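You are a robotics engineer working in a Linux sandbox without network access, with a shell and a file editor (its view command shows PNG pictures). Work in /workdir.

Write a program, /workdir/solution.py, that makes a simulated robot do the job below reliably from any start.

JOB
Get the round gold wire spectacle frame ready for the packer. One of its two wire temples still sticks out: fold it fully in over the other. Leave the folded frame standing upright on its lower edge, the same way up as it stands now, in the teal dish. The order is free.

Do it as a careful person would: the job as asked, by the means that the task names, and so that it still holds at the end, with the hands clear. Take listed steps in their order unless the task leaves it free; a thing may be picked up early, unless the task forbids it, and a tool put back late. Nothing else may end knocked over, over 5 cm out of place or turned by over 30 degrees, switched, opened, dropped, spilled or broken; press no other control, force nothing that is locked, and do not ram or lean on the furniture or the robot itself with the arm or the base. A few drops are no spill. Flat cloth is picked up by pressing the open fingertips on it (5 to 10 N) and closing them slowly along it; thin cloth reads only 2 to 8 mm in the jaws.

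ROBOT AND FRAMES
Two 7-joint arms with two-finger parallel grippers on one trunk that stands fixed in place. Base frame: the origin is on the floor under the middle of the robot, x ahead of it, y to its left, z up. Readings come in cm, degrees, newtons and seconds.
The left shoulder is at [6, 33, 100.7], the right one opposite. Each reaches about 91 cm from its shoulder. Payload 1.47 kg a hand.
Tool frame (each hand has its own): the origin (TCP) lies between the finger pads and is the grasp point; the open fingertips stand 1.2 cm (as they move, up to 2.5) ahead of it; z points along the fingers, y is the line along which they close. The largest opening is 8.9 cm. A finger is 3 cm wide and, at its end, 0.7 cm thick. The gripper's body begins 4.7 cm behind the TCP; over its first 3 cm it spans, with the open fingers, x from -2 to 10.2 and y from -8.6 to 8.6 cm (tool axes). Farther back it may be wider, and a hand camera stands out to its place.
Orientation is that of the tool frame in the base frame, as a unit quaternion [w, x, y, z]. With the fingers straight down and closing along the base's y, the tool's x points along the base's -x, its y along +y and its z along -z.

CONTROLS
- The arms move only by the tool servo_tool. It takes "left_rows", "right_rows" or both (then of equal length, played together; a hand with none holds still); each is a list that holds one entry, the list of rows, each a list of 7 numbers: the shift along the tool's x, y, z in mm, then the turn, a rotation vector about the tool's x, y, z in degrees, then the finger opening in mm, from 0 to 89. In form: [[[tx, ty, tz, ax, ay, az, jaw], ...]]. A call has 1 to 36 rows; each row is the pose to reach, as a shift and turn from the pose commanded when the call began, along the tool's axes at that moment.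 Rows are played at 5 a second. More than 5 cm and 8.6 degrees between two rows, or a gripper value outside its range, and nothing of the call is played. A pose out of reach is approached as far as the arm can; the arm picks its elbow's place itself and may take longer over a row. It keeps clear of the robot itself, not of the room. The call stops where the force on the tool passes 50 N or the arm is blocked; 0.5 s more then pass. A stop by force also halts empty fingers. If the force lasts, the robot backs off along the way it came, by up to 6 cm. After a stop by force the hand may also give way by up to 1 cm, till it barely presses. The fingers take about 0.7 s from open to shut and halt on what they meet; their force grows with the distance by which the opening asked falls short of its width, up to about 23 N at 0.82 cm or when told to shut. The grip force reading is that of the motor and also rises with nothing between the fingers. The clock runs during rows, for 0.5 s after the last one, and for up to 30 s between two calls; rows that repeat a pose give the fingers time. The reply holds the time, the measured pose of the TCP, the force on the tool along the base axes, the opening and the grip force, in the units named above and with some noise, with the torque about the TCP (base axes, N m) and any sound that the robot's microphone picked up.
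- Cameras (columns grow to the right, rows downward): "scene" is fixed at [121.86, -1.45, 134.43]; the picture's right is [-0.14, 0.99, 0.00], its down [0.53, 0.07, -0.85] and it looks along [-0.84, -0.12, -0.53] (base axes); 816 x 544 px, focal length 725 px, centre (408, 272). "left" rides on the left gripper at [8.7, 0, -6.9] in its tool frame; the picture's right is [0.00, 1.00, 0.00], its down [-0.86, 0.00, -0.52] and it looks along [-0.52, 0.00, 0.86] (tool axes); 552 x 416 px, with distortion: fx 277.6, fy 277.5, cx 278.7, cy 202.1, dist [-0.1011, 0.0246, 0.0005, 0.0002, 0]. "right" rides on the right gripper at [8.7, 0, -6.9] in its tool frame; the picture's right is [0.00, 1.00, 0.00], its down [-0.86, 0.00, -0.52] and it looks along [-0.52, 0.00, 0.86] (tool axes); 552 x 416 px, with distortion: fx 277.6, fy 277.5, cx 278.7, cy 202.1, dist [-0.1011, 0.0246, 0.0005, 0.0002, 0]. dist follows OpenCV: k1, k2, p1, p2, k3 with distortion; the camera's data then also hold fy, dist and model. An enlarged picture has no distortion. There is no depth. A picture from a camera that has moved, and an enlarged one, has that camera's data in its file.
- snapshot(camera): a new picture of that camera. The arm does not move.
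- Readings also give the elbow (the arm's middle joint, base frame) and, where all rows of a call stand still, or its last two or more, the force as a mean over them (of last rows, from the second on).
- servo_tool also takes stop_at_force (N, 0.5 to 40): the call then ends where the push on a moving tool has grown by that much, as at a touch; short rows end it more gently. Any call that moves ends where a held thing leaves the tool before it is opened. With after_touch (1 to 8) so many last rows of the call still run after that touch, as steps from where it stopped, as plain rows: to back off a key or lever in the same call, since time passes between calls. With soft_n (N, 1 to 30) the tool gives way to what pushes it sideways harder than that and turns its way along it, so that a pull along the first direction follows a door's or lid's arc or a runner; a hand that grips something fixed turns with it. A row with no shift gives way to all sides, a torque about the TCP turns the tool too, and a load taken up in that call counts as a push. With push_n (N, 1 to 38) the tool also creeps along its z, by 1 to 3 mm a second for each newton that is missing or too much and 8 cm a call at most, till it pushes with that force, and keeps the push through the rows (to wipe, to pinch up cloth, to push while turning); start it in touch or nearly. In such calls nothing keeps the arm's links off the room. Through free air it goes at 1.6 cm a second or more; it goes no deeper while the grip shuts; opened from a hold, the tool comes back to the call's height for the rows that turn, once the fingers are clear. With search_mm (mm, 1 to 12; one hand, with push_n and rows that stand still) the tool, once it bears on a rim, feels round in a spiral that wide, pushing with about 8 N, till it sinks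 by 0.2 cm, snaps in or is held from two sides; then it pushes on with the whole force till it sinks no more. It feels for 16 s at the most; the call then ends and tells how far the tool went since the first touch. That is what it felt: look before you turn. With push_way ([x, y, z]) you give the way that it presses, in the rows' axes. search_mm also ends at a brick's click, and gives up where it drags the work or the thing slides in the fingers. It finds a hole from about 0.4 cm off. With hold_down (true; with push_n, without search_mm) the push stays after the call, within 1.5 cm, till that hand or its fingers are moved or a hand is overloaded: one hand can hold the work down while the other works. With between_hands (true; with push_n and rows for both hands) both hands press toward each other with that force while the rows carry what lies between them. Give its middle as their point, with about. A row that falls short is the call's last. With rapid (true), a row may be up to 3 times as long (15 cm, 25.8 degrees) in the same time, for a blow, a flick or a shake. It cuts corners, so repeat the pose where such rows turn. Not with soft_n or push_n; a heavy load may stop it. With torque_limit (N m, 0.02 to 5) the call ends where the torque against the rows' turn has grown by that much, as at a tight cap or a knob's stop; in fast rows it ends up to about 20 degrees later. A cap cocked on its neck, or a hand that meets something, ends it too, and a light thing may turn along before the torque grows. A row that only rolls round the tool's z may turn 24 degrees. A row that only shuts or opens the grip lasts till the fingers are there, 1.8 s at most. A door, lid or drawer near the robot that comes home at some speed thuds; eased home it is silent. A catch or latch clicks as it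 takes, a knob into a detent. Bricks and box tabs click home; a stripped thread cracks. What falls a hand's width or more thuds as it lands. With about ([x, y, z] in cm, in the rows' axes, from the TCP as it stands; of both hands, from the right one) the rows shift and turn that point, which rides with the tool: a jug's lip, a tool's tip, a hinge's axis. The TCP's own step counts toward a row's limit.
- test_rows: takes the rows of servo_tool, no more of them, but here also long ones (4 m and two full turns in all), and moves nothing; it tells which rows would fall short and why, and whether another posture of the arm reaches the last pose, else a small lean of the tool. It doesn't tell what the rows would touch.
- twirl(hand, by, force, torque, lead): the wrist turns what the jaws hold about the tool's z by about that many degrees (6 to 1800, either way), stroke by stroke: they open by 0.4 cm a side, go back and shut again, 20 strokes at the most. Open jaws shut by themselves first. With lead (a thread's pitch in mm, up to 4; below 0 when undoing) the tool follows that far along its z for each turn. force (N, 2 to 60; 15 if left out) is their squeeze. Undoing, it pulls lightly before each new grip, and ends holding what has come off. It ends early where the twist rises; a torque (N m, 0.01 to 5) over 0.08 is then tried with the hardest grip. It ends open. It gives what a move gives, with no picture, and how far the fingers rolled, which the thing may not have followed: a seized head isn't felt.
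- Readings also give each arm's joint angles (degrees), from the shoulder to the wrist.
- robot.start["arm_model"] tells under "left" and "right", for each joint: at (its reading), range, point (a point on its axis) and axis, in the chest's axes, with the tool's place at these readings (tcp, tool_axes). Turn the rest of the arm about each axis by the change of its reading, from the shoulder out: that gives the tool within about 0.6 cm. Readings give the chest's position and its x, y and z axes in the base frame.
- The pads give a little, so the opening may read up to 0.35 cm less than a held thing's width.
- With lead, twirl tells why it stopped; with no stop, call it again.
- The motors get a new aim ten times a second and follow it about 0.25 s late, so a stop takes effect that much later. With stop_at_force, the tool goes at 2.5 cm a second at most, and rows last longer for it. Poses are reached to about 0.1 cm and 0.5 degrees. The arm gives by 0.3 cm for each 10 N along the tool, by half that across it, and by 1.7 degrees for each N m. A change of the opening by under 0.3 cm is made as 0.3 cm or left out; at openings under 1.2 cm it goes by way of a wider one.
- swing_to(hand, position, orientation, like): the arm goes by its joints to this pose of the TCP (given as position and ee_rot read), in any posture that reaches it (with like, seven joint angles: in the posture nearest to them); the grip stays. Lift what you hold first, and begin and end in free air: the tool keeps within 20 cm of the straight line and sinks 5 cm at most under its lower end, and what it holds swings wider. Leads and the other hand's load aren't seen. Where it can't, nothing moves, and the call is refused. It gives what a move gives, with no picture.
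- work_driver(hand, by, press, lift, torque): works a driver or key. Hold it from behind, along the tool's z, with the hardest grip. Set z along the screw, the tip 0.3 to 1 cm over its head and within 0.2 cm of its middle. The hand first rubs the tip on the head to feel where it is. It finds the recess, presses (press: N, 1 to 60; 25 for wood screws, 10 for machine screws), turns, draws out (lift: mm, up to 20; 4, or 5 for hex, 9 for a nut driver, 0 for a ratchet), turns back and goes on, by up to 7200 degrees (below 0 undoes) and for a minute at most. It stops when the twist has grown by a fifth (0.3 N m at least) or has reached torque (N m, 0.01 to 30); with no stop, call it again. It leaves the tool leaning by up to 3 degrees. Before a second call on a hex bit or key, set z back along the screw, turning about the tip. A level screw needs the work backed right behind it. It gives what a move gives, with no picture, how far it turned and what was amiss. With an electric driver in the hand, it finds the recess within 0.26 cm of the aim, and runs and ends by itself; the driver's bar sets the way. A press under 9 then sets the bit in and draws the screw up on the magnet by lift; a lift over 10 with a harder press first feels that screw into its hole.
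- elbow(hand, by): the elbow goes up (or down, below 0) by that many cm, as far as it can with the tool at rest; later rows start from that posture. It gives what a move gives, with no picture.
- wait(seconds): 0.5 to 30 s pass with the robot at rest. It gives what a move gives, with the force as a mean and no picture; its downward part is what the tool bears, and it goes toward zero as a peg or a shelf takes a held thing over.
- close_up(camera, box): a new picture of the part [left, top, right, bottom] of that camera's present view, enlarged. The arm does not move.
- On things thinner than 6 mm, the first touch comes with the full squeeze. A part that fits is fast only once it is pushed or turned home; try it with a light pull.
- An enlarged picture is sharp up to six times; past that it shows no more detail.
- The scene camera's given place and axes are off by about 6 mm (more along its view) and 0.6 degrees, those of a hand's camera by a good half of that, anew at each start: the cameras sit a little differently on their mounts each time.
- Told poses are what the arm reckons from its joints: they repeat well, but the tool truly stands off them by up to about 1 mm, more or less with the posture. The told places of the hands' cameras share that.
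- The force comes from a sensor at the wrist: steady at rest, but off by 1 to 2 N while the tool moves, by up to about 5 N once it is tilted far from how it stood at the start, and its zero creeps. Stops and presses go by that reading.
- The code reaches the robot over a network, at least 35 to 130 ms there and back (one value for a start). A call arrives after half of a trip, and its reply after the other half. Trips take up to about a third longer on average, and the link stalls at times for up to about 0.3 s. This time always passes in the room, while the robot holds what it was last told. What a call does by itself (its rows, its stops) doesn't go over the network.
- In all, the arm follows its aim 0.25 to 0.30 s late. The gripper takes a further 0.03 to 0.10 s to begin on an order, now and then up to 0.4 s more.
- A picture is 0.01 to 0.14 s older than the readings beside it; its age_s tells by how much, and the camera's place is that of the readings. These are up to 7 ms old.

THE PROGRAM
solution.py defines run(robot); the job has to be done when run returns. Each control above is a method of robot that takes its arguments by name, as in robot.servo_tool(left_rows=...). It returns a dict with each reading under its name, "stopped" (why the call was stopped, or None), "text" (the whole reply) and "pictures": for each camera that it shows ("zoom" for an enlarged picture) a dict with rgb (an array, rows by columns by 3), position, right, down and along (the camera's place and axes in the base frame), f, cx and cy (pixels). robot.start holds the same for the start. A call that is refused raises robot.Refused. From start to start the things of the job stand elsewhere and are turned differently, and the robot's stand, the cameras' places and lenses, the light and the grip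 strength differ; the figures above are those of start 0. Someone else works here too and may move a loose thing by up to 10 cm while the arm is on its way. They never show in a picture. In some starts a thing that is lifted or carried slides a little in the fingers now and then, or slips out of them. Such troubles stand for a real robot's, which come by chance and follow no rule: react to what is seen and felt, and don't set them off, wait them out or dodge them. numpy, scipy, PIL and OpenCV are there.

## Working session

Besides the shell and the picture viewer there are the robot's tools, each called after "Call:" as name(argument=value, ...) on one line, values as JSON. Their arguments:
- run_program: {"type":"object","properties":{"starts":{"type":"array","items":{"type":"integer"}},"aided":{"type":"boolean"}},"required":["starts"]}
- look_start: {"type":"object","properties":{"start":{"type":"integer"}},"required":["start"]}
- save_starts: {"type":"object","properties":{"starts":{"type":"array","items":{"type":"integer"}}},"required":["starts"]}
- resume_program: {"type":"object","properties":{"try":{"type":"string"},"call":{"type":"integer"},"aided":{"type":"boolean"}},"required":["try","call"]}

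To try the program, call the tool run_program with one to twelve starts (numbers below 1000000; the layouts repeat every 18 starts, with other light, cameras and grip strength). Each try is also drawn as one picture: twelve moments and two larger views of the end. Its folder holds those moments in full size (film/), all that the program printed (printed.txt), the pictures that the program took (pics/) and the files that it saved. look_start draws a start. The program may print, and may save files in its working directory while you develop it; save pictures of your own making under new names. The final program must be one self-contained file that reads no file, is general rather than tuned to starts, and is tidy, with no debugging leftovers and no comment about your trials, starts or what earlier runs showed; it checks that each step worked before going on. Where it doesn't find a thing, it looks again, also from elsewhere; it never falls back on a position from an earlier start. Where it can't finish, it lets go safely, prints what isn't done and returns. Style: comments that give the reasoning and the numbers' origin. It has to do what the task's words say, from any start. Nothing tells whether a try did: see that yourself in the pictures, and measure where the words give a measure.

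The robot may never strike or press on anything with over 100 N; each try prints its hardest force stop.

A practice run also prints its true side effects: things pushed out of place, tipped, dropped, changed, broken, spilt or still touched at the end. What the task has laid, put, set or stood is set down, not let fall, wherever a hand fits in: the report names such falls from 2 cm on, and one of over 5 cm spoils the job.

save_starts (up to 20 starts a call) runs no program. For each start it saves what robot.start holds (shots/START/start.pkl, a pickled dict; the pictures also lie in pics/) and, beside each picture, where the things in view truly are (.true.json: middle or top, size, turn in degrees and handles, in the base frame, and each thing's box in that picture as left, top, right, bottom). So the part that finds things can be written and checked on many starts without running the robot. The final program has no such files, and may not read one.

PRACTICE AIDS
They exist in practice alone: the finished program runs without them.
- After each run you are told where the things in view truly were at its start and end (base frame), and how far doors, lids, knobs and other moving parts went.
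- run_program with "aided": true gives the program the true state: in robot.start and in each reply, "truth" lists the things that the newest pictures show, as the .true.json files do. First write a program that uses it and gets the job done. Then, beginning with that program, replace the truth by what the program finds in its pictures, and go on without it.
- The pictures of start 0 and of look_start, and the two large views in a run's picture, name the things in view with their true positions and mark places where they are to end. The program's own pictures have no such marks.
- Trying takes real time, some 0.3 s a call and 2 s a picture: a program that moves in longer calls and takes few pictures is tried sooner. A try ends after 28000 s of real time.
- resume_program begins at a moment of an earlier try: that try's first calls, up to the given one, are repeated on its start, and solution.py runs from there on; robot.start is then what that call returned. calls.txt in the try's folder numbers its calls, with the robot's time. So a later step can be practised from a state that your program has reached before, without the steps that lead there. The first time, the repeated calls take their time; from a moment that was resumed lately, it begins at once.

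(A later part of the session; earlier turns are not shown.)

Call:
run_program(starts=[36,37,38,39,40,41,42,43], aided=true)

```text
start 36: the program ran to its end; ended at 148 s after 107 calls; force stops 0; side effects: none; picture: runs/011_start36/film.png
truly, at the start (base frame, cm): left temple middle [68.3, -27.6, 82.4], turned to 90.0 degrees (shut 8.0, open 90.0); round spectacle frame middle [64.6, -17.2, 82.2], turned -124.0 degrees; washed dish middle [68.0, 2.0, 81.1], turned 0.0 degrees; right temple middle [64.0, -18.9, 82.4], turned to 0.0 degrees (shut 0.0, open 90.0); glasses case lid middle [66.0, -50.0, 84.8], turned to -0.0 degrees (shut 0.0, open 100.0)
truly, at the end (base frame, cm): left temple middle [68.4, 2.8, 82.8], turned to 8.0 degrees (shut 8.0, open 90.0); round spectacle frame middle [67.1, 0.9, 82.6], turned -81.0 degrees; washed dish middle [68.0, 2.0, 81.1], turned 0.0 degrees; glasses case lid middle [66.0, -50.0, 84.8], turned to -0.0 degrees (shut 0.0, open 100.0); glasses case middle [66.0, -50.0, 81.4], turned -90.0 degrees; parts scale power switch middle [78.2, 30.0, 83.5], turned to -0.0 degrees (shut 0.0, open 20.0); parts scale tare button middle [78.3, 10.5, 84.5], slid to -0.0 (shut 0.0, open 0.4); right temple middle [67.8, -0.8, 82.8], turned to 0.0 degrees (shut 0.0, open 90.0)
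truly, parts that move: left temple turns from 8 (shut) to 90 (open) degrees: 90 at the start, 8 to 90 on the way, 8 at the end; right temple turns from 0 (shut) to 90 (open) degrees: 0 at the start, 0 to 0 on the way, 0 at the end; glasses case lid turns from 0 (shut) to 100 (open) degrees: -0 at the start, -0 to -0 on the way, -0 at the end; parts scale power switch turns from 0 (shut) to 20 (open) degrees: -0 at the start, -0 to -0 on the way, -0 at the end; parts scale tare button slides from 0 (shut) to 4 (open) mm: -0 at the start, -0 to -0 on the way, -0 at the end; packing bench left drawer slides from 0 (shut) to 340 (open) mm: 0 at the start, 0 to 0 on the way, 0 at the end; bar code reader power switch turns from 0 (shut) to 20 (open) degrees: -0 at the start, -0 to -0 on the way, -0 at the end; parts scale pan slides from -1 (shut) to 12 (open) mm: -0 at the start, -0 to -0 on the way, -0 at the end
Done: the folded frame stands upright in the dish.

start 37: the program ran to its end; ended at 144 s after 110 calls; force stops 0; side effects: none; picture: runs/011_start37/film.png
truly, at the start (base frame, cm): left temple middle [62.3, -11.6, 82.3], turned to 90.0 degrees (shut 8.0, open 90.0); round spectacle frame middle [71.8, -6.1, 82.2], turned 157.0 degrees; washed dish middle [73.0, 12.0, 81.1], turned 0.0 degrees; right temple middle [70.0, -5.8, 82.4], turned to 0.0 degrees (shut 0.0, open 90.0); glasses case lid middle [71.0, -40.0, 84.8], turned to -0.0 degrees (shut 0.0, open 100.0); glasses case middle [71.0, -40.0, 81.4], turned -90.0 degrees
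truly, at the end (base frame, cm): left temple middle [73.3, 15.0, 82.8], turned to 8.0 degrees (shut 8.0, open 90.0); round spectacle frame middle [72.3, 12.9, 82.6], turned -72.0 degrees; washed dish middle [73.0, 12.0, 81.1], turned 0.0 degrees; glasses case lid middle [71.0, -40.0, 84.8], turned to -0.0 degrees (shut 0.0, open 100.0); glasses case middle [71.0, -40.0, 81.4], turned -90.0 degrees; right temple middle [73.3, 11.3, 82.8], turned to 0.0 degrees (shut 0.0, open 90.0); parts scale tare button middle [83.3, 20.5, 84.5], slid to -0.0 (shut 0.0, open 0.4); parts scale power switch middle [83.2, 40.0, 83.5], turned to -0.0 degrees (shut 0.0, open 20.0)
truly, parts that move: left temple turns from 8 (shut) to 90 (open) degrees: 90 at the start, 8 to 90 on the way, 8 at the end; right temple turns from 0 (shut) to 90 (open) degrees: 0 at the start, 0 to 0 on the way, 0 at the end; glasses case lid turns from 0 (shut) to 100 (open) degrees: -0 at the start, -0 to -0 on the way, -0 at the end; parts scale tare button slides from 0 (shut) to 4 (open) mm: -0 at the start, -0 to -0 on the way, -0 at the end; parts scale power switch turns from 0 (shut) to 20 (open) degrees: -0 at the start, -0 to -0 on the way, -0 at the end; packing bench left drawer slides from 0 (shut) to 340 (open) mm: 0 at the start, 0 to 0 on the way, 0 at the end; bar code reader power switch turns from 0 (shut) to 20 (open) degrees: -0 at the start, -0 to -0 on the way, -0 at the end; parts scale pan slides from -1 (shut) to 12 (open) mm: -0 at the start, -0 to -0 on the way, -0 at the end
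Done: the folded frame stands upright in the dish.

start 38: the program ran to its end; ended at 159 s after 116 calls; force stops 0; side effects: none; picture: runs/011_start38/film.png
truly, at the start (base frame, cm): left temple middle [65.5, -27.2, 82.4], turned to 90.0 degrees (shut 8.0, open 90.0); round spectacle frame middle [73.9, -20.1, 82.2], turned 167.0 degrees; washed dish middle [68.0, 12.0, 81.1], turned 0.0 degrees; glasses case lid middle [66.0, -40.0, 84.8], turned to -0.0 degrees (shut 0.0, open 100.0); glasses case middle [66.0, -40.0, 81.4], turned -90.0 degrees; right temple middle [72.1, -20.1, 82.4], turned to 0.0 degrees (shut 0.0, open 90.0)
truly, at the end (base frame, cm): left temple middle [68.3, 13.1, 82.8], turned to 8.0 degrees (shut 8.0, open 90.0); round spectacle frame middle [67.0, 11.1, 82.6], turned -80.0 degrees; washed dish middle [68.0, 12.0, 81.1], turned 0.0 degrees; glasses case lid middle [66.0, -40.0, 84.8], turned to -0.0 degrees (shut 0.0, open 100.0); glasses case middle [66.0, -40.0, 81.4], turned -90.0 degrees; parts scale tare button middle [78.3, 20.5, 84.5], slid to -0.0 (shut 0.0, open 0.4); right temple middle [67.8, 9.5, 82.8], turned to 0.0 degrees (shut 0.0, open 90.0); parts scale power switch middle [78.2, 40.0, 83.5], turned to -0.0 degrees (shut 0.0, open 20.0)
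truly, parts that move: left temple turns from 8 (shut) to 90 (open) degrees: 90 at the start, 8 to 90 on the way, 8 at the end; glasses case lid turns from 0 (shut) to 100 (open) degrees: -0 at the start, -0 to -0 on the way, -0 at the end; right temple turns from 0 (shut) to 90 (open) degrees: 0 at the start, 0 to 0 on the way, 0 at the end; parts scale tare button slides from 0 (shut) to 4 (open) mm: -0 at the start, -0 to -0 on the way, -0 at the end; parts scale power switch turns from 0 (shut) to 20 (open) degrees: -0 at the start, -0 to -0 on the way, -0 at the end; bar code reader power switch turns from 0 (shut) to 20 (open) degrees: -0 at the start, -0 to -0 on the way, -0 at the end; label printer power switch turns from 0 (shut) to 20 (open) degrees: -0 at the start, -0 to -0 on the way, -0 at the end; packing bench left drawer slides from 0 (shut) to 340 (open) mm: 0 at the start, 0 to 0 on the way, 0 at the end
Done: the folded frame stands upright in the dish.

start 39: the program ran to its end; ended at 107 s after 83 calls; force stops 0; side effects: none; picture: runs/011_start39/film.png
truly, at the start (base frame, cm): left temple middle [64.6, -1.8, 82.4], turned to 90.0 degrees (shut 8.0, open 90.0); round spectacle frame middle [72.0, -9.9, 82.2], turned 79.0 degrees; washed dish middle [63.0, 17.0, 81.1], turned 0.0 degrees; glasses case lid middle [61.0, -35.0, 84.8], turned to -0.0 degrees (shut 0.0, open 100.0); glasses case middle [61.0, -35.0, 81.4], turned -90.0 degrees; parts scale tare button middle [73.3, 25.5, 84.5], slid to -0.0 (shut 0.0, open 0.4); right temple middle [71.9, -8.1, 82.4], turned to 0.0 degrees (shut 0.0, open 90.0)
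truly, at the end (base frame, cm): left temple middle [61.1, 16.4, 82.8], turned to 8.0 degrees (shut 8.0, open 90.0); round spectacle frame middle [63.2, 17.4, 82.6], turned 70.0 degrees; washed dish middle [63.0, 17.0, 81.1], turned 0.0 degrees; glasses case lid middle [61.0, -35.0, 84.8], turned to -0.0 degrees (shut 0.0, open 100.0); right temple middle [63.4, 19.2, 82.8], turned to 0.0 degrees (shut 0.0, open 90.0); glasses case middle [61.0, -35.0, 81.4], turned -90.0 degrees; parts scale tare button middle [73.3, 25.5, 84.5], slid to -0.0 (shut 0.0, open 0.4); parts scale power switch middle [73.2, 45.0, 83.5], turned to -0.0 degrees (shut 0.0, open 20.0); label printer power switch middle [85.2, -52.2, 84.1], turned to -0.0 degrees (shut 0.0, open 20.0); parts scale pan middle [92.0, 35.0, 88.8], slid to -0.0 (shut -0.1, open 1.2)
truly, parts that move: left temple turns from 8 (shut) to 90 (open) degrees: 90 at the start, 8 to 90 on the way, 8 at the end; glasses case lid turns from 0 (shut) to 100 (open) degrees: -0 at the start, -0 to -0 on the way, -0 at the end; parts scale tare button slides from 0 (shut) to 4 (open) mm: -0 at the start, -0 to -0 on the way, -0 at the end; right temple turns from 0 (shut) to 90 (open) degrees: 0 at the start, 0 to 0 on the way, 0 at the end; parts scale pan slides from -1 (shut) to 12 (open) mm: -0 at the start, -0 to -0 on the way, -0 at the end; label printer power switch turns from 0 (shut) to 20 (open) degrees: -0 at the start, -0 to -0 on the way, -0 at the end; parts scale power switch turns from 0 (shut) to 20 (open) degrees: -0 at the start, -0 to -0 on the way, -0 at the end; bar code reader power switch turns from 0 (shut) to 20 (open) degrees: -0 at the start, -0 to -0 on the way, -0 at the end
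Done: the folded frame stands upright in the dish.

start 40: the program ran to its end; ended at 159 s after 114 calls; force stops 0; side effects: none; picture: runs/011_start40/film.png
truly, at the start (base frame, cm): left temple middle [57.9, -19.0, 82.4], turned to 90.0 degrees (shut 8.0, open 90.0); round spectacle frame middle [61.0, -29.6, 82.2], turned 53.0 degrees; washed dish middle [58.0, 2.0, 81.1], turned 0.0 degrees; parts scale tare button middle [68.3, 10.5, 84.5], slid to -0.0 (shut 0.0, open 0.4); parts scale power switch middle [68.2, 30.0, 83.5], turned to -0.0 degrees (shut 0.0, open 20.0); glasses case lid middle [56.0, -50.0, 84.8], turned to -0.0 degrees (shut 0.0, open 100.0); right temple middle [61.7, -27.9, 82.4], turned to 0.0 degrees (shut 0.0, open 90.0); white inner box middle [54.0, 5.8, 64.8], turned -90.0 degrees; parts scale pan middle [87.0, 20.0, 88.8], slid to -0.0 (shut -0.1, open 1.2); glasses case middle [56.0, -50.0, 81.4], turned -90.0 degrees; packing bench left drawer middle [62.0, 15.0, 64.8], slid to 0.0 (shut 0.0, open 34.0); white inner box middle [54.0, 24.2, 64.8], turned -90.0 degrees
truly, at the end (base frame, cm): left temple middle [58.1, 3.8, 82.8], turned to 8.0 degrees (shut 8.0, open 90.0); round spectacle frame middle [57.0, 1.6, 82.6], turned -72.0 degrees; washed dish middle [58.0, 2.0, 81.1], turned 0.0 degrees; glasses case lid middle [56.0, -50.0, 84.8], turned to -0.0 degrees (shut 0.0, open 100.0); glasses case middle [56.0, -50.0, 81.4], turned -90.0 degrees; parts scale power switch middle [68.2, 30.0, 83.5], turned to -0.0 degrees (shut 0.0, open 20.0); parts scale tare button middle [68.3, 10.5, 84.5], slid to -0.0 (shut 0.0, open 0.4); right temple middle [58.0, 0.1, 82.8], turned to 0.0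 degrees (shut 0.0, open 90.0); parts scale pan middle [87.0, 20.0, 88.8], slid to -0.0 (shut -0.1, open 1.2); label printer power switch middle [80.2, -67.2, 84.1], turned to -0.0 degrees (shut 0.0, open 20.0)
truly, parts that move: left temple turns from 8 (shut) to 90 (open) degrees: 90 at the start, 8 to 90 on the way, 8 at the end; parts scale tare button slides from 0 (shut) to 4 (open) mm: -0 at the start, -0 to -0 on the way, -0 at the end; parts scale power switch turns from 0 (shut) to 20 (open) degrees: -0 at the start, -0 to -0 on the way, -0 at the end; glasses case lid turns from 0 (shut) to 100 (open) degrees: -0 at the start, -0 to -0 on the way, -0 at the end; right temple turns from 0 (shut) to 90 (open) degrees: 0 at the start, 0 to 0 on the way, 0 at the end; parts scale pan slides from -1 (shut) to 12 (open) mm: -0 at the start, -0 to -0 on the way, -0 at the end; packing bench left drawer slides from 0 (shut) to 340 (open) mm: 0 at the start, 0 to 0 on the way, 0 at the end; label printer power switch turns from 0 (shut) to 20 (open) degrees: -0 at the start, -0 to -0 on the way, -0 at the end
Done: the folded frame stands upright in the dish.

start 41: the program ran to its end; ended at 127 s after 98 calls; force stops 0; side effects: none; picture: runs/011_start41/film.png
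truly, at the start (base frame, cm): left temple middle [69.3, -8.3, 82.4], turned to 90.0 degrees (shut 8.0, open 90.0); round spectacle frame middle [59.9, -14.0, 82.2], turned -22.0 degrees; washed dish middle [53.0, 12.0, 81.1], turned 0.0 degrees; right temple middle [61.7, -14.2, 82.4], turned to 0.0 degrees (shut 0.0, open 90.0); glasses case lid middle [51.0, -40.0, 84.8], turned to -0.0 degrees (shut 0.0, open 100.0); glasses case middle [51.0, -40.0, 81.4], turned -90.0 degrees; parts scale tare button middle [63.3, 20.5, 84.5], slid to -0.0 (shut 0.0, open 0.4)
truly, at the end (base frame, cm): left temple middle [54.0, 14.0, 82.8], turned to 8.0 degrees (shut 8.0, open 90.0); round spectacle frame middle [53.0, 11.9, 82.6], turned -70.0 degrees; washed dish middle [53.0, 12.0, 81.1], turned 0.0 degrees; glasses case lid middle [51.0, -40.0, 84.8], turned to -0.0 degrees (shut 0.0, open 100.0); parts scale tare button middle [63.3, 20.5, 84.5], slid to -0.0 (shut 0.0, open 0.4); parts scale power switch middle [63.2, 40.0, 83.5], turned to -0.0 degrees (shut 0.0, open 20.0); glasses case middle [51.0, -40.0, 81.4], turned -90.0 degrees; right temple middle [54.1, 10.4, 82.8], turned to 0.0 degrees (shut 0.0, open 90.0); parts scale pan middle [82.0, 30.0, 88.8], slid to -0.0 (shut -0.1, open 1.2); label printer power switch middle [75.2, -57.2, 84.1], turned to -0.0 degrees (shut 0.0, open 20.0)
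truly, parts that move: left temple turns from 8 (shut) to 90 (open) degrees: 90 at the start, 8 to 90 on the way, 8 at the end; right temple turns from 0 (shut) to 90 (open) degrees: 0 at the start, 0 to 0 on the way, 0 at the end; glasses case lid turns from 0 (shut) to 100 (open) degrees: -0 at the start, -0 to -0 on the way, -0 at the end; parts scale tare button slides from 0 (shut) to 4 (open) mm: -0 at the start, -0 to -0 on the way, -0 at the end; parts scale power switch turns from 0 (shut) to 20 (open) degrees: -0 at the start, -0 to -0 on the way, -0 at the end; parts scale pan slides from -1 (shut) to 12 (open) mm: -0 at the start, -0 to -0 on the way, -0 at the end; label printer power switch turns from 0 (shut) to 20 (open) degrees: -0 at the start, -0 to -0 on the way, -0 at the end; packing bench left drawer slides from 0 (shut) to 340 (open) mm: 0 at the start, 0 to 0 on the way, 0 at the end
Done: the folded frame stands upright in the dish.

start 42: the program ran to its end; ended at 174 s after 133 calls; force stops 0; side effects: none; picture: runs/011_start42/film.png
truly, at the start (base frame, cm): left temple middle [47.8, -12.0, 82.4], turned to 90.0 degrees (shut 8.0, open 90.0); round spectacle frame middle [56.1, -4.7, 82.2], turned 168.0 degrees; washed dish middle [53.0, 12.0, 81.1], turned 0.0 degrees; parts scale tare button middle [63.3, 20.5, 84.5], slid to -0.0 (shut 0.0, open 0.4); glasses case lid middle [51.0, -40.0, 84.8], turned to -0.0 degrees (shut 0.0, open 100.0); glasses case middle [51.0, -40.0, 81.4], turned -90.0 degrees; right temple middle [54.2, -4.8, 82.4], turned to 0.0 degrees (shut 0.0, open 90.0); parts scale power switch middle [63.2, 40.0, 83.5], turned to -0.0 degrees (shut 0.0, open 20.0); packing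 bench left drawer middle [57.0, 25.0, 64.8], slid to 0.0 (shut 0.0, open 34.0); parts scale pan middle [82.0, 30.0, 88.8], slid to -0.0 (shut -0.1, open 1.2)
truly, at the end (base frame, cm): left temple middle [53.4, 14.6, 82.8], turned to 8.0 degrees (shut 8.0, open 90.0); round spectacle frame middle [52.4, 12.4, 82.6], turned -72.0 degrees; washed dish middle [53.0, 12.0, 81.1], turned 0.0 degrees; glasses case lid middle [51.0, -40.0, 84.8], turned to -0.0 degrees (shut 0.0, open 100.0); parts scale tare button middle [63.3, 20.5, 84.5], slid to -0.0 (shut 0.0, open 0.4); parts scale power switch middle [63.2, 40.0, 83.5], turned to -0.0 degrees (shut 0.0, open 20.0); glasses case middle [51.0, -40.0, 81.4], turned -90.0 degrees; right temple middle [53.4, 10.9, 82.8], turned to 0.0 degrees (shut 0.0, open 90.0); parts scale pan middle [82.0, 30.0, 88.8], slid to -0.0 (shut -0.1, open 1.2); label printer power switch middle [75.2, -57.2, 84.1], turned to -0.0 degrees (shut 0.0, open 20.0)
truly, parts that move: left temple turns from 8 (shut) to 90 (open) degrees: 90 at the start, 8 to 90 on the way, 8 at the end; parts scale tare button slides from 0 (shut) to 4 (open) mm: -0 at the start, -0 to -0 on the way, -0 at the end; glasses case lid turns from 0 (shut) to 100 (open) degrees: -0 at the start, -0 to -0 on the way, -0 at the end; right temple turns from 0 (shut) to 90 (open) degrees: 0 at the start, 0 to 0 on the way, 0 at the end; parts scale power switch turns from 0 (shut) to 20 (open) degrees: -0 at the start, -0 to -0 on the way, -0 at the end; packing bench left drawer slides from 0 (shut) to 340 (open) mm: 0 at the start, 0 to 0 on the way, 0 at the end; parts scale pan slides from -1 (shut) to 12 (open) mm: -0 at the start, -0 to -0 on the way, -0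 at the end; label printer power switch turns from 0 (shut) to 20 (open) degrees: -0 at the start, -0 to -0 on the way, -0 at the end
Done: the folded frame stands upright in the dish.

start 43: the program ran to its end; ended at 167 s after 121 calls; force stops 0; side effects: none; picture: runs/011_start43/film.png
truly, at the start (base frame, cm): left temple middle [49.5, 6.5, 78.4], turned to 89.8 degrees (shut 8.0, open 90.0); round spectacle frame middle [59.0, 2.3, 82.0], turned 107.0 degrees; washed dish middle [63.0, 22.0, 81.1], turned 0.0 degrees; right temple middle [58.1, 3.9, 82.0], turned to 0.0 degrees (shut 0.0, open 90.0); glasses case lid middle [61.0, -30.0, 84.8], turned to -0.0 degrees (shut 0.0, open 100.0); parts scale tare button middle [73.3, 30.5, 84.5], slid to -0.0 (shut 0.0, open 0.4); glasses case middle [61.0, -30.0, 81.4], turned -90.0 degrees
truly, at the end (base frame, cm): left temple middle [59.8, 21.2, 82.8], turned to 8.0 degrees (shut 8.0, open 90.0); round spectacle frame middle [62.0, 22.2, 82.6], turned 70.0 degrees; washed dish middle [63.0, 22.0, 81.1], turned 0.0 degrees; right temple middle [62.1, 24.0, 82.8], turned to 0.0 degrees (shut 0.0, open 90.0); glasses case lid middle [61.0, -30.0, 84.8], turned to -0.0 degrees (shut 0.0, open 100.0); parts scale tare button middle [73.3, 30.5, 84.5], slid to -0.0 (shut 0.0, open 0.4); glasses case middle [61.0, -30.0, 81.4], turned -90.0 degrees; parts scale power switch middle [73.2, 50.0, 83.5], turned to -0.0 degrees (shut 0.0, open 20.0); label printer power switch middle [85.2, -47.2, 84.1], turned to -0.0 degrees (shut 0.0, open 20.0); label printer print button middle [90.2, -61.0, 94.6], slid to -0.0 (shut 0.0, open 0.4)
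truly, parts that move: left temple turns from 8 (shut) to 90 (open) degrees: 89.8 at the start, 8 to 89.9 on the way, 8 at the end; right temple turns from 0 (shut) to 90 (open) degrees: 0 at the start, 0 to 0 on the way, 0 at the end; glasses case lid turns from 0 (shut) to 100 (open) degrees: -0 at the start, -0 to -0 on the way, -0 at the end; parts scale tare button slides from 0 (shut) to 4 (open) mm: -0 at the start, -0 to -0 on the way, -0 at the end; parts scale power switch turns from 0 (shut) to 20 (open) degrees: -0 at the start, -0 to -0 on the way, -0 at the end; label printer power switch turns from 0 (shut) to 20 (open) degrees: -0 at the start, -0 to -0 on the way, -0 at the end; label printer print button slides from 0 (shut) to 4 (open) mm: -0 at the start, -0 to -0 on the way, -0 at the end; packing bench left drawer slides from 0 (shut) to 340 (open) mm: 0 at the start, 0 to 0 on the way, 0 at the end
Done: the folded frame stands upright in the dish.
```

```bash
cd /workdir; for s in 36 37 38 39 40 41 42 43; do echo == $s; grep -E "CHOOSE|SETBACK|SURVEY|END|REFUSED|test_rows" runs/011_start$s/log.txt | cut -c1-170; done
```

```text
== 36
[   9.7 #8] SURVEY dish err [ 0.6 -0.6 -1. ] todo ['the temple is not folded in', 'the frame is not in the dish'] th=89.9 tilt=0.7
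[  17.5 #13] CHOOSE right lens-1 tilt15 flip-1 open31 c0.0 [] folds=False stops=4 to [ 60.3 -18.   82.8] yaw -90
[  52.0 #40] SURVEY dish err [ 0.5 -0.6 -1.1] todo ['the temple is not folded in', 'the frame is not in the dish'] th=90.2 tilt=0.9
[  59.8 #45] CHOOSE left lens-1 tilt-45 flip+1 open30 c2.7 [(20, 1), (30, 1), (37, 1)] folds=True stops=1 to [ 60.5 -17.8  79.7] yaw -88
[ 123.9 #83] CHOOSE left lens-1 tilt-43 flip+1 open30 c2.7 [(20, 1), (30, 1), (37, 1)] folds=False stops=4 to [67.3  1.  83.5] yaw -80
[ 146.6 #107] SURVEY dish err [ 0.4 -0.6 -1.2] todo [] th=8.1 tilt=0.7
[ 146.6 #107] END th=8.0 tilt=0.6 off=[-0.9 -1.1  0.4]
== 37
[   9.6 #8] SURVEY dish err [-0.1  0.7 -0. ] todo ['the temple is not folded in', 'the frame is not in the dish'] th=89.8 tilt=1.3
[  17.2 #13] CHOOSE right lens-1 tilt35 flip-1 open31 c1.1 [] folds=False stops=4 to [65.4 -6.  82.9] yaw -105
[  49.7 #38] SURVEY dish err [-0.   0.7  0. ] todo ['the temple is not folded in', 'the frame is not in the dish'] th=90.3 tilt=0.8
[  57.3 #43] CHOOSE left lens-1 tilt-35 flip+1 open30 c4.0 [(37, 1)] folds=True stops=4 to [65.4 -6.  82.9] yaw -105
[ 123.5 #88] CHOOSE left lens-1 tilt-34 flip+1 open30 c4.0 [(37, 1)] folds=False stops=4 to [72.3 12.9 82.9] yaw -71
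[ 143.0 #110] SURVEY dish err [-0.   0.7 -0. ] todo [] th=7.8 tilt=0.5
[ 143.0 #110] END th=8.0 tilt=0.6 off=[-0.7  0.9  0.4]
== 38
[  15.5 #9] SURVEY dish err [ 0.1 -0.8 -1.2] todo ['the temple is not folded in', 'the frame is not in the dish'] th=89.9 tilt=0.4
[  22.9 #14] CHOOSE right lens-1 tilt25 flip-1 open31 c0.3 [] folds=False stops=5 to [ 59.9 -12.   83.1] yaw -105
[  63.4 #44] SURVEY dish err [ 0.2 -0.5 -0.7] todo ['the temple is not folded in', 'the frame is not in the dish'] th=89.9 tilt=0.7
[  71.0 #49] CHOOSE left lens-1 tilt-45 flip+1 open30 c2.8 [(20, 1), (30, 1), (37, 1)] folds=True stops=4 to [63.  -9.  82.9] yaw -90
[ 138.6 #94] CHOOSE left lens-1 tilt-43 flip+1 open30 c2.8 [(20, 1), (30, 1), (37, 1)] folds=False stops=4 to [67.3 11.2 83.1] yaw -80
[ 158.3 #116] SURVEY dish err [-0.1 -0.7 -1.2] todo [] th=8.1 tilt=0.9
[ 158.3 #116] END th=8.0 tilt=0.6 off=[-1.  -0.9  0.4]
== 39
[   9.6 #8] SURVEY dish err [-0.   0.6  0.2] todo ['the temple is not folded in', 'the frame is not in the dish'] th=89.9 tilt=0.2
[  19.4 #15] CHOOSE right lens-1 tilt-45 flip+1 open30 c2.8 [(20, 1), (30, 1), (37, 1)] folds=True stops=4 to [64.7 -6.  83.1] yaw 90
[  81.5 #59] CHOOSE right lens-1 tilt-44 flip+1 open30 c2.8 [(20, 1), (30, 1), (37, 1)] folds=False stops=4 to [63.2 17.5 83.3] yaw 70
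[ 105.5 #83] SURVEY dish err [-0.2  0.5  0.3] todo [] th=8.0 tilt=0.5
[ 105.5 #83] END th=8.0 tilt=0.6 off=[0.2 0.4 0.4]
== 40
[   9.6 #8] SURVEY dish err [ 0.1  0.2 -0.8] todo ['the temple is not folded in', 'the frame is not in the dish'] th=90.0 tilt=0.5
[  18.8 #15] CHOOSE right lens-1 tilt15 flip+1 open31 c0.0 [] folds=False stops=4 to [ 54.  -21.   82.6] yaw -75
[  63.9 #43] SURVEY dish err [ 0.1  0.2 -0.8] todo ['the temple is not folded in', 'the frame is not in the dish'] th=89.8 tilt=0.5
[  73.1 #50] CHOOSE left lens-1 tilt-35 flip+1 open30 c1.0 [(37, 1)] folds=True stops=1 to [ 54.1 -20.8  79.3] yaw -73
[ 135.3 #88] CHOOSE left lens-1 tilt-36 flip+1 open30 c1.0 [(37, 1)] folds=False stops=4 to [56.8  2.3 82.5] yaw -72
[ 158.5 #114] SURVEY dish err [ 0.1  0.2 -0.7] todo [] th=8.2 tilt=0.5
[ 158.5 #114] END th=8.0 tilt=0.6 off=[-1.  -0.4  0.4]
== 41
[   9.7 #8] SURVEY dish err [ 0.2 -0.1 -0.4] todo ['the temple is not folded in', 'the frame is not in the dish'] th=90.3 tilt=0.2
[  21.9 #17]   test_rows left hand would fall short: row 14, 15, 16, 17, 18, 19 (row 14: the arm would meet the other arm; short by 0.8 cm and 1.0 degrees; another postur
[  21.9 #18]   test_rows left hand would fall short: row 14, 15, 16, 17, 18, 19, 20 (row 14: the arm would meet the other arm; short by 0.8 cm and 1.0 degrees; another po
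[  21.9 #19]   test_rows left hand would fall short: row 14, 15, 16, 17, 18, 19 (row 14: the arm would meet the other arm; short by 0.8 cm and 1.0 degrees; another postur
[  21.9 #20]   test_rows left hand would fall short: row 14, 15, 16, 17, 18, 19, 20 (row 14: the arm would meet the other arm; short by 0.8 cm and 1.0 degrees; another po
[  21.9 #21] CHOOSE left lens-1 tilt-45 flip+1 open30 c2.7 [(20, 1), (30, 1), (37, 1)] folds=True stops=4 to [ 55.  -21.   82.9] yaw -75
[ 100.5 #72] CHOOSE left lens-1 tilt-45 flip+1 open30 c2.7 [(20, 1), (30, 1), (37, 1)] folds=False stops=4 to [52.8 11.8 82.8] yaw -71
[ 126.0 #98] SURVEY dish err [ 0.2 -0.1 -0.3] todo [] th=8.0 tilt=0.3
[ 126.0 #98] END th=8.0 tilt=0.6 off=[-0.  -0.1  0.4]
== 42
[   9.6 #8] SURVEY dish err [ 0.1  0.5 -0.1] todo ['the temple is not folded in', 'the frame is not in the dish'] th=90.1 tilt=0.2
[  21.2 #17] CHOOSE right lens-1 tilt15 flip-1 open31 c0.0 [] folds=False stops=4 to [52.2 -9.  82.9] yaw -75
[  61.4 #46] SURVEY dish err [ 0.1  0.5 -0.1] todo ['the temple is not folded in', 'the frame is not in the dish'] th=89.1 tilt=0.8
[  73.2 #55] CHOOSE left lens-1 tilt-35 flip+1 open30 c1.0 [(37, 1)] folds=True stops=4 to [52.2 -9.  82.9] yaw -75
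[ 149.8 #107] CHOOSE left lens-1 tilt-35 flip+1 open30 c1.0 [(37, 1)] folds=False stops=4 to [52.5 12.5 82.8] yaw -72
[ 173.2 #133] SURVEY dish err [ 0.1  0.4 -0.1] todo [] th=7.9 tilt=0.7
[ 173.2 #133] END th=8.0 tilt=0.6 off=[-0.6  0.4  0.4]
== 43
[   9.7 #8] SURVEY dish err [-0.   0.2 -0.3] todo ['the temple is not folded in', 'the frame is not in the dish', 'the frame is not upright'] th=89.6 tilt=26.9
[  19.5 #15] CHOOSE right lens-1 tilt-25 flip+1 open31 c0.7 [] folds=False stops=4 to [67.4  0.  82.9] yaw 90
[  63.6 #44] SURVEY dish err [-0.7  0.2  0.8] todo ['the temple is not folded in', 'the frame is not in the dish'] th=89.6 tilt=0.4
[  75.6 #53] CHOOSE right lens-1 tilt-35 flip+1 open30 c1.0 [(37, 1)] folds=True stops=4 to [67.7  0.  82.7] yaw 90
[ 141.1 #97] CHOOSE right lens-1 tilt-35 flip+1 open30 c1.0 [(37, 1)] folds=False stops=4 to [62.1 22.2 82.7] yaw 70
[ 165.5 #121] SURVEY dish err [ 0.   0.2 -0.4] todo [] th=7.9 tilt=0.5
[ 165.5 #121] END th=8.0 tilt=0.6 off=[-1.   0.2  0.4]
```

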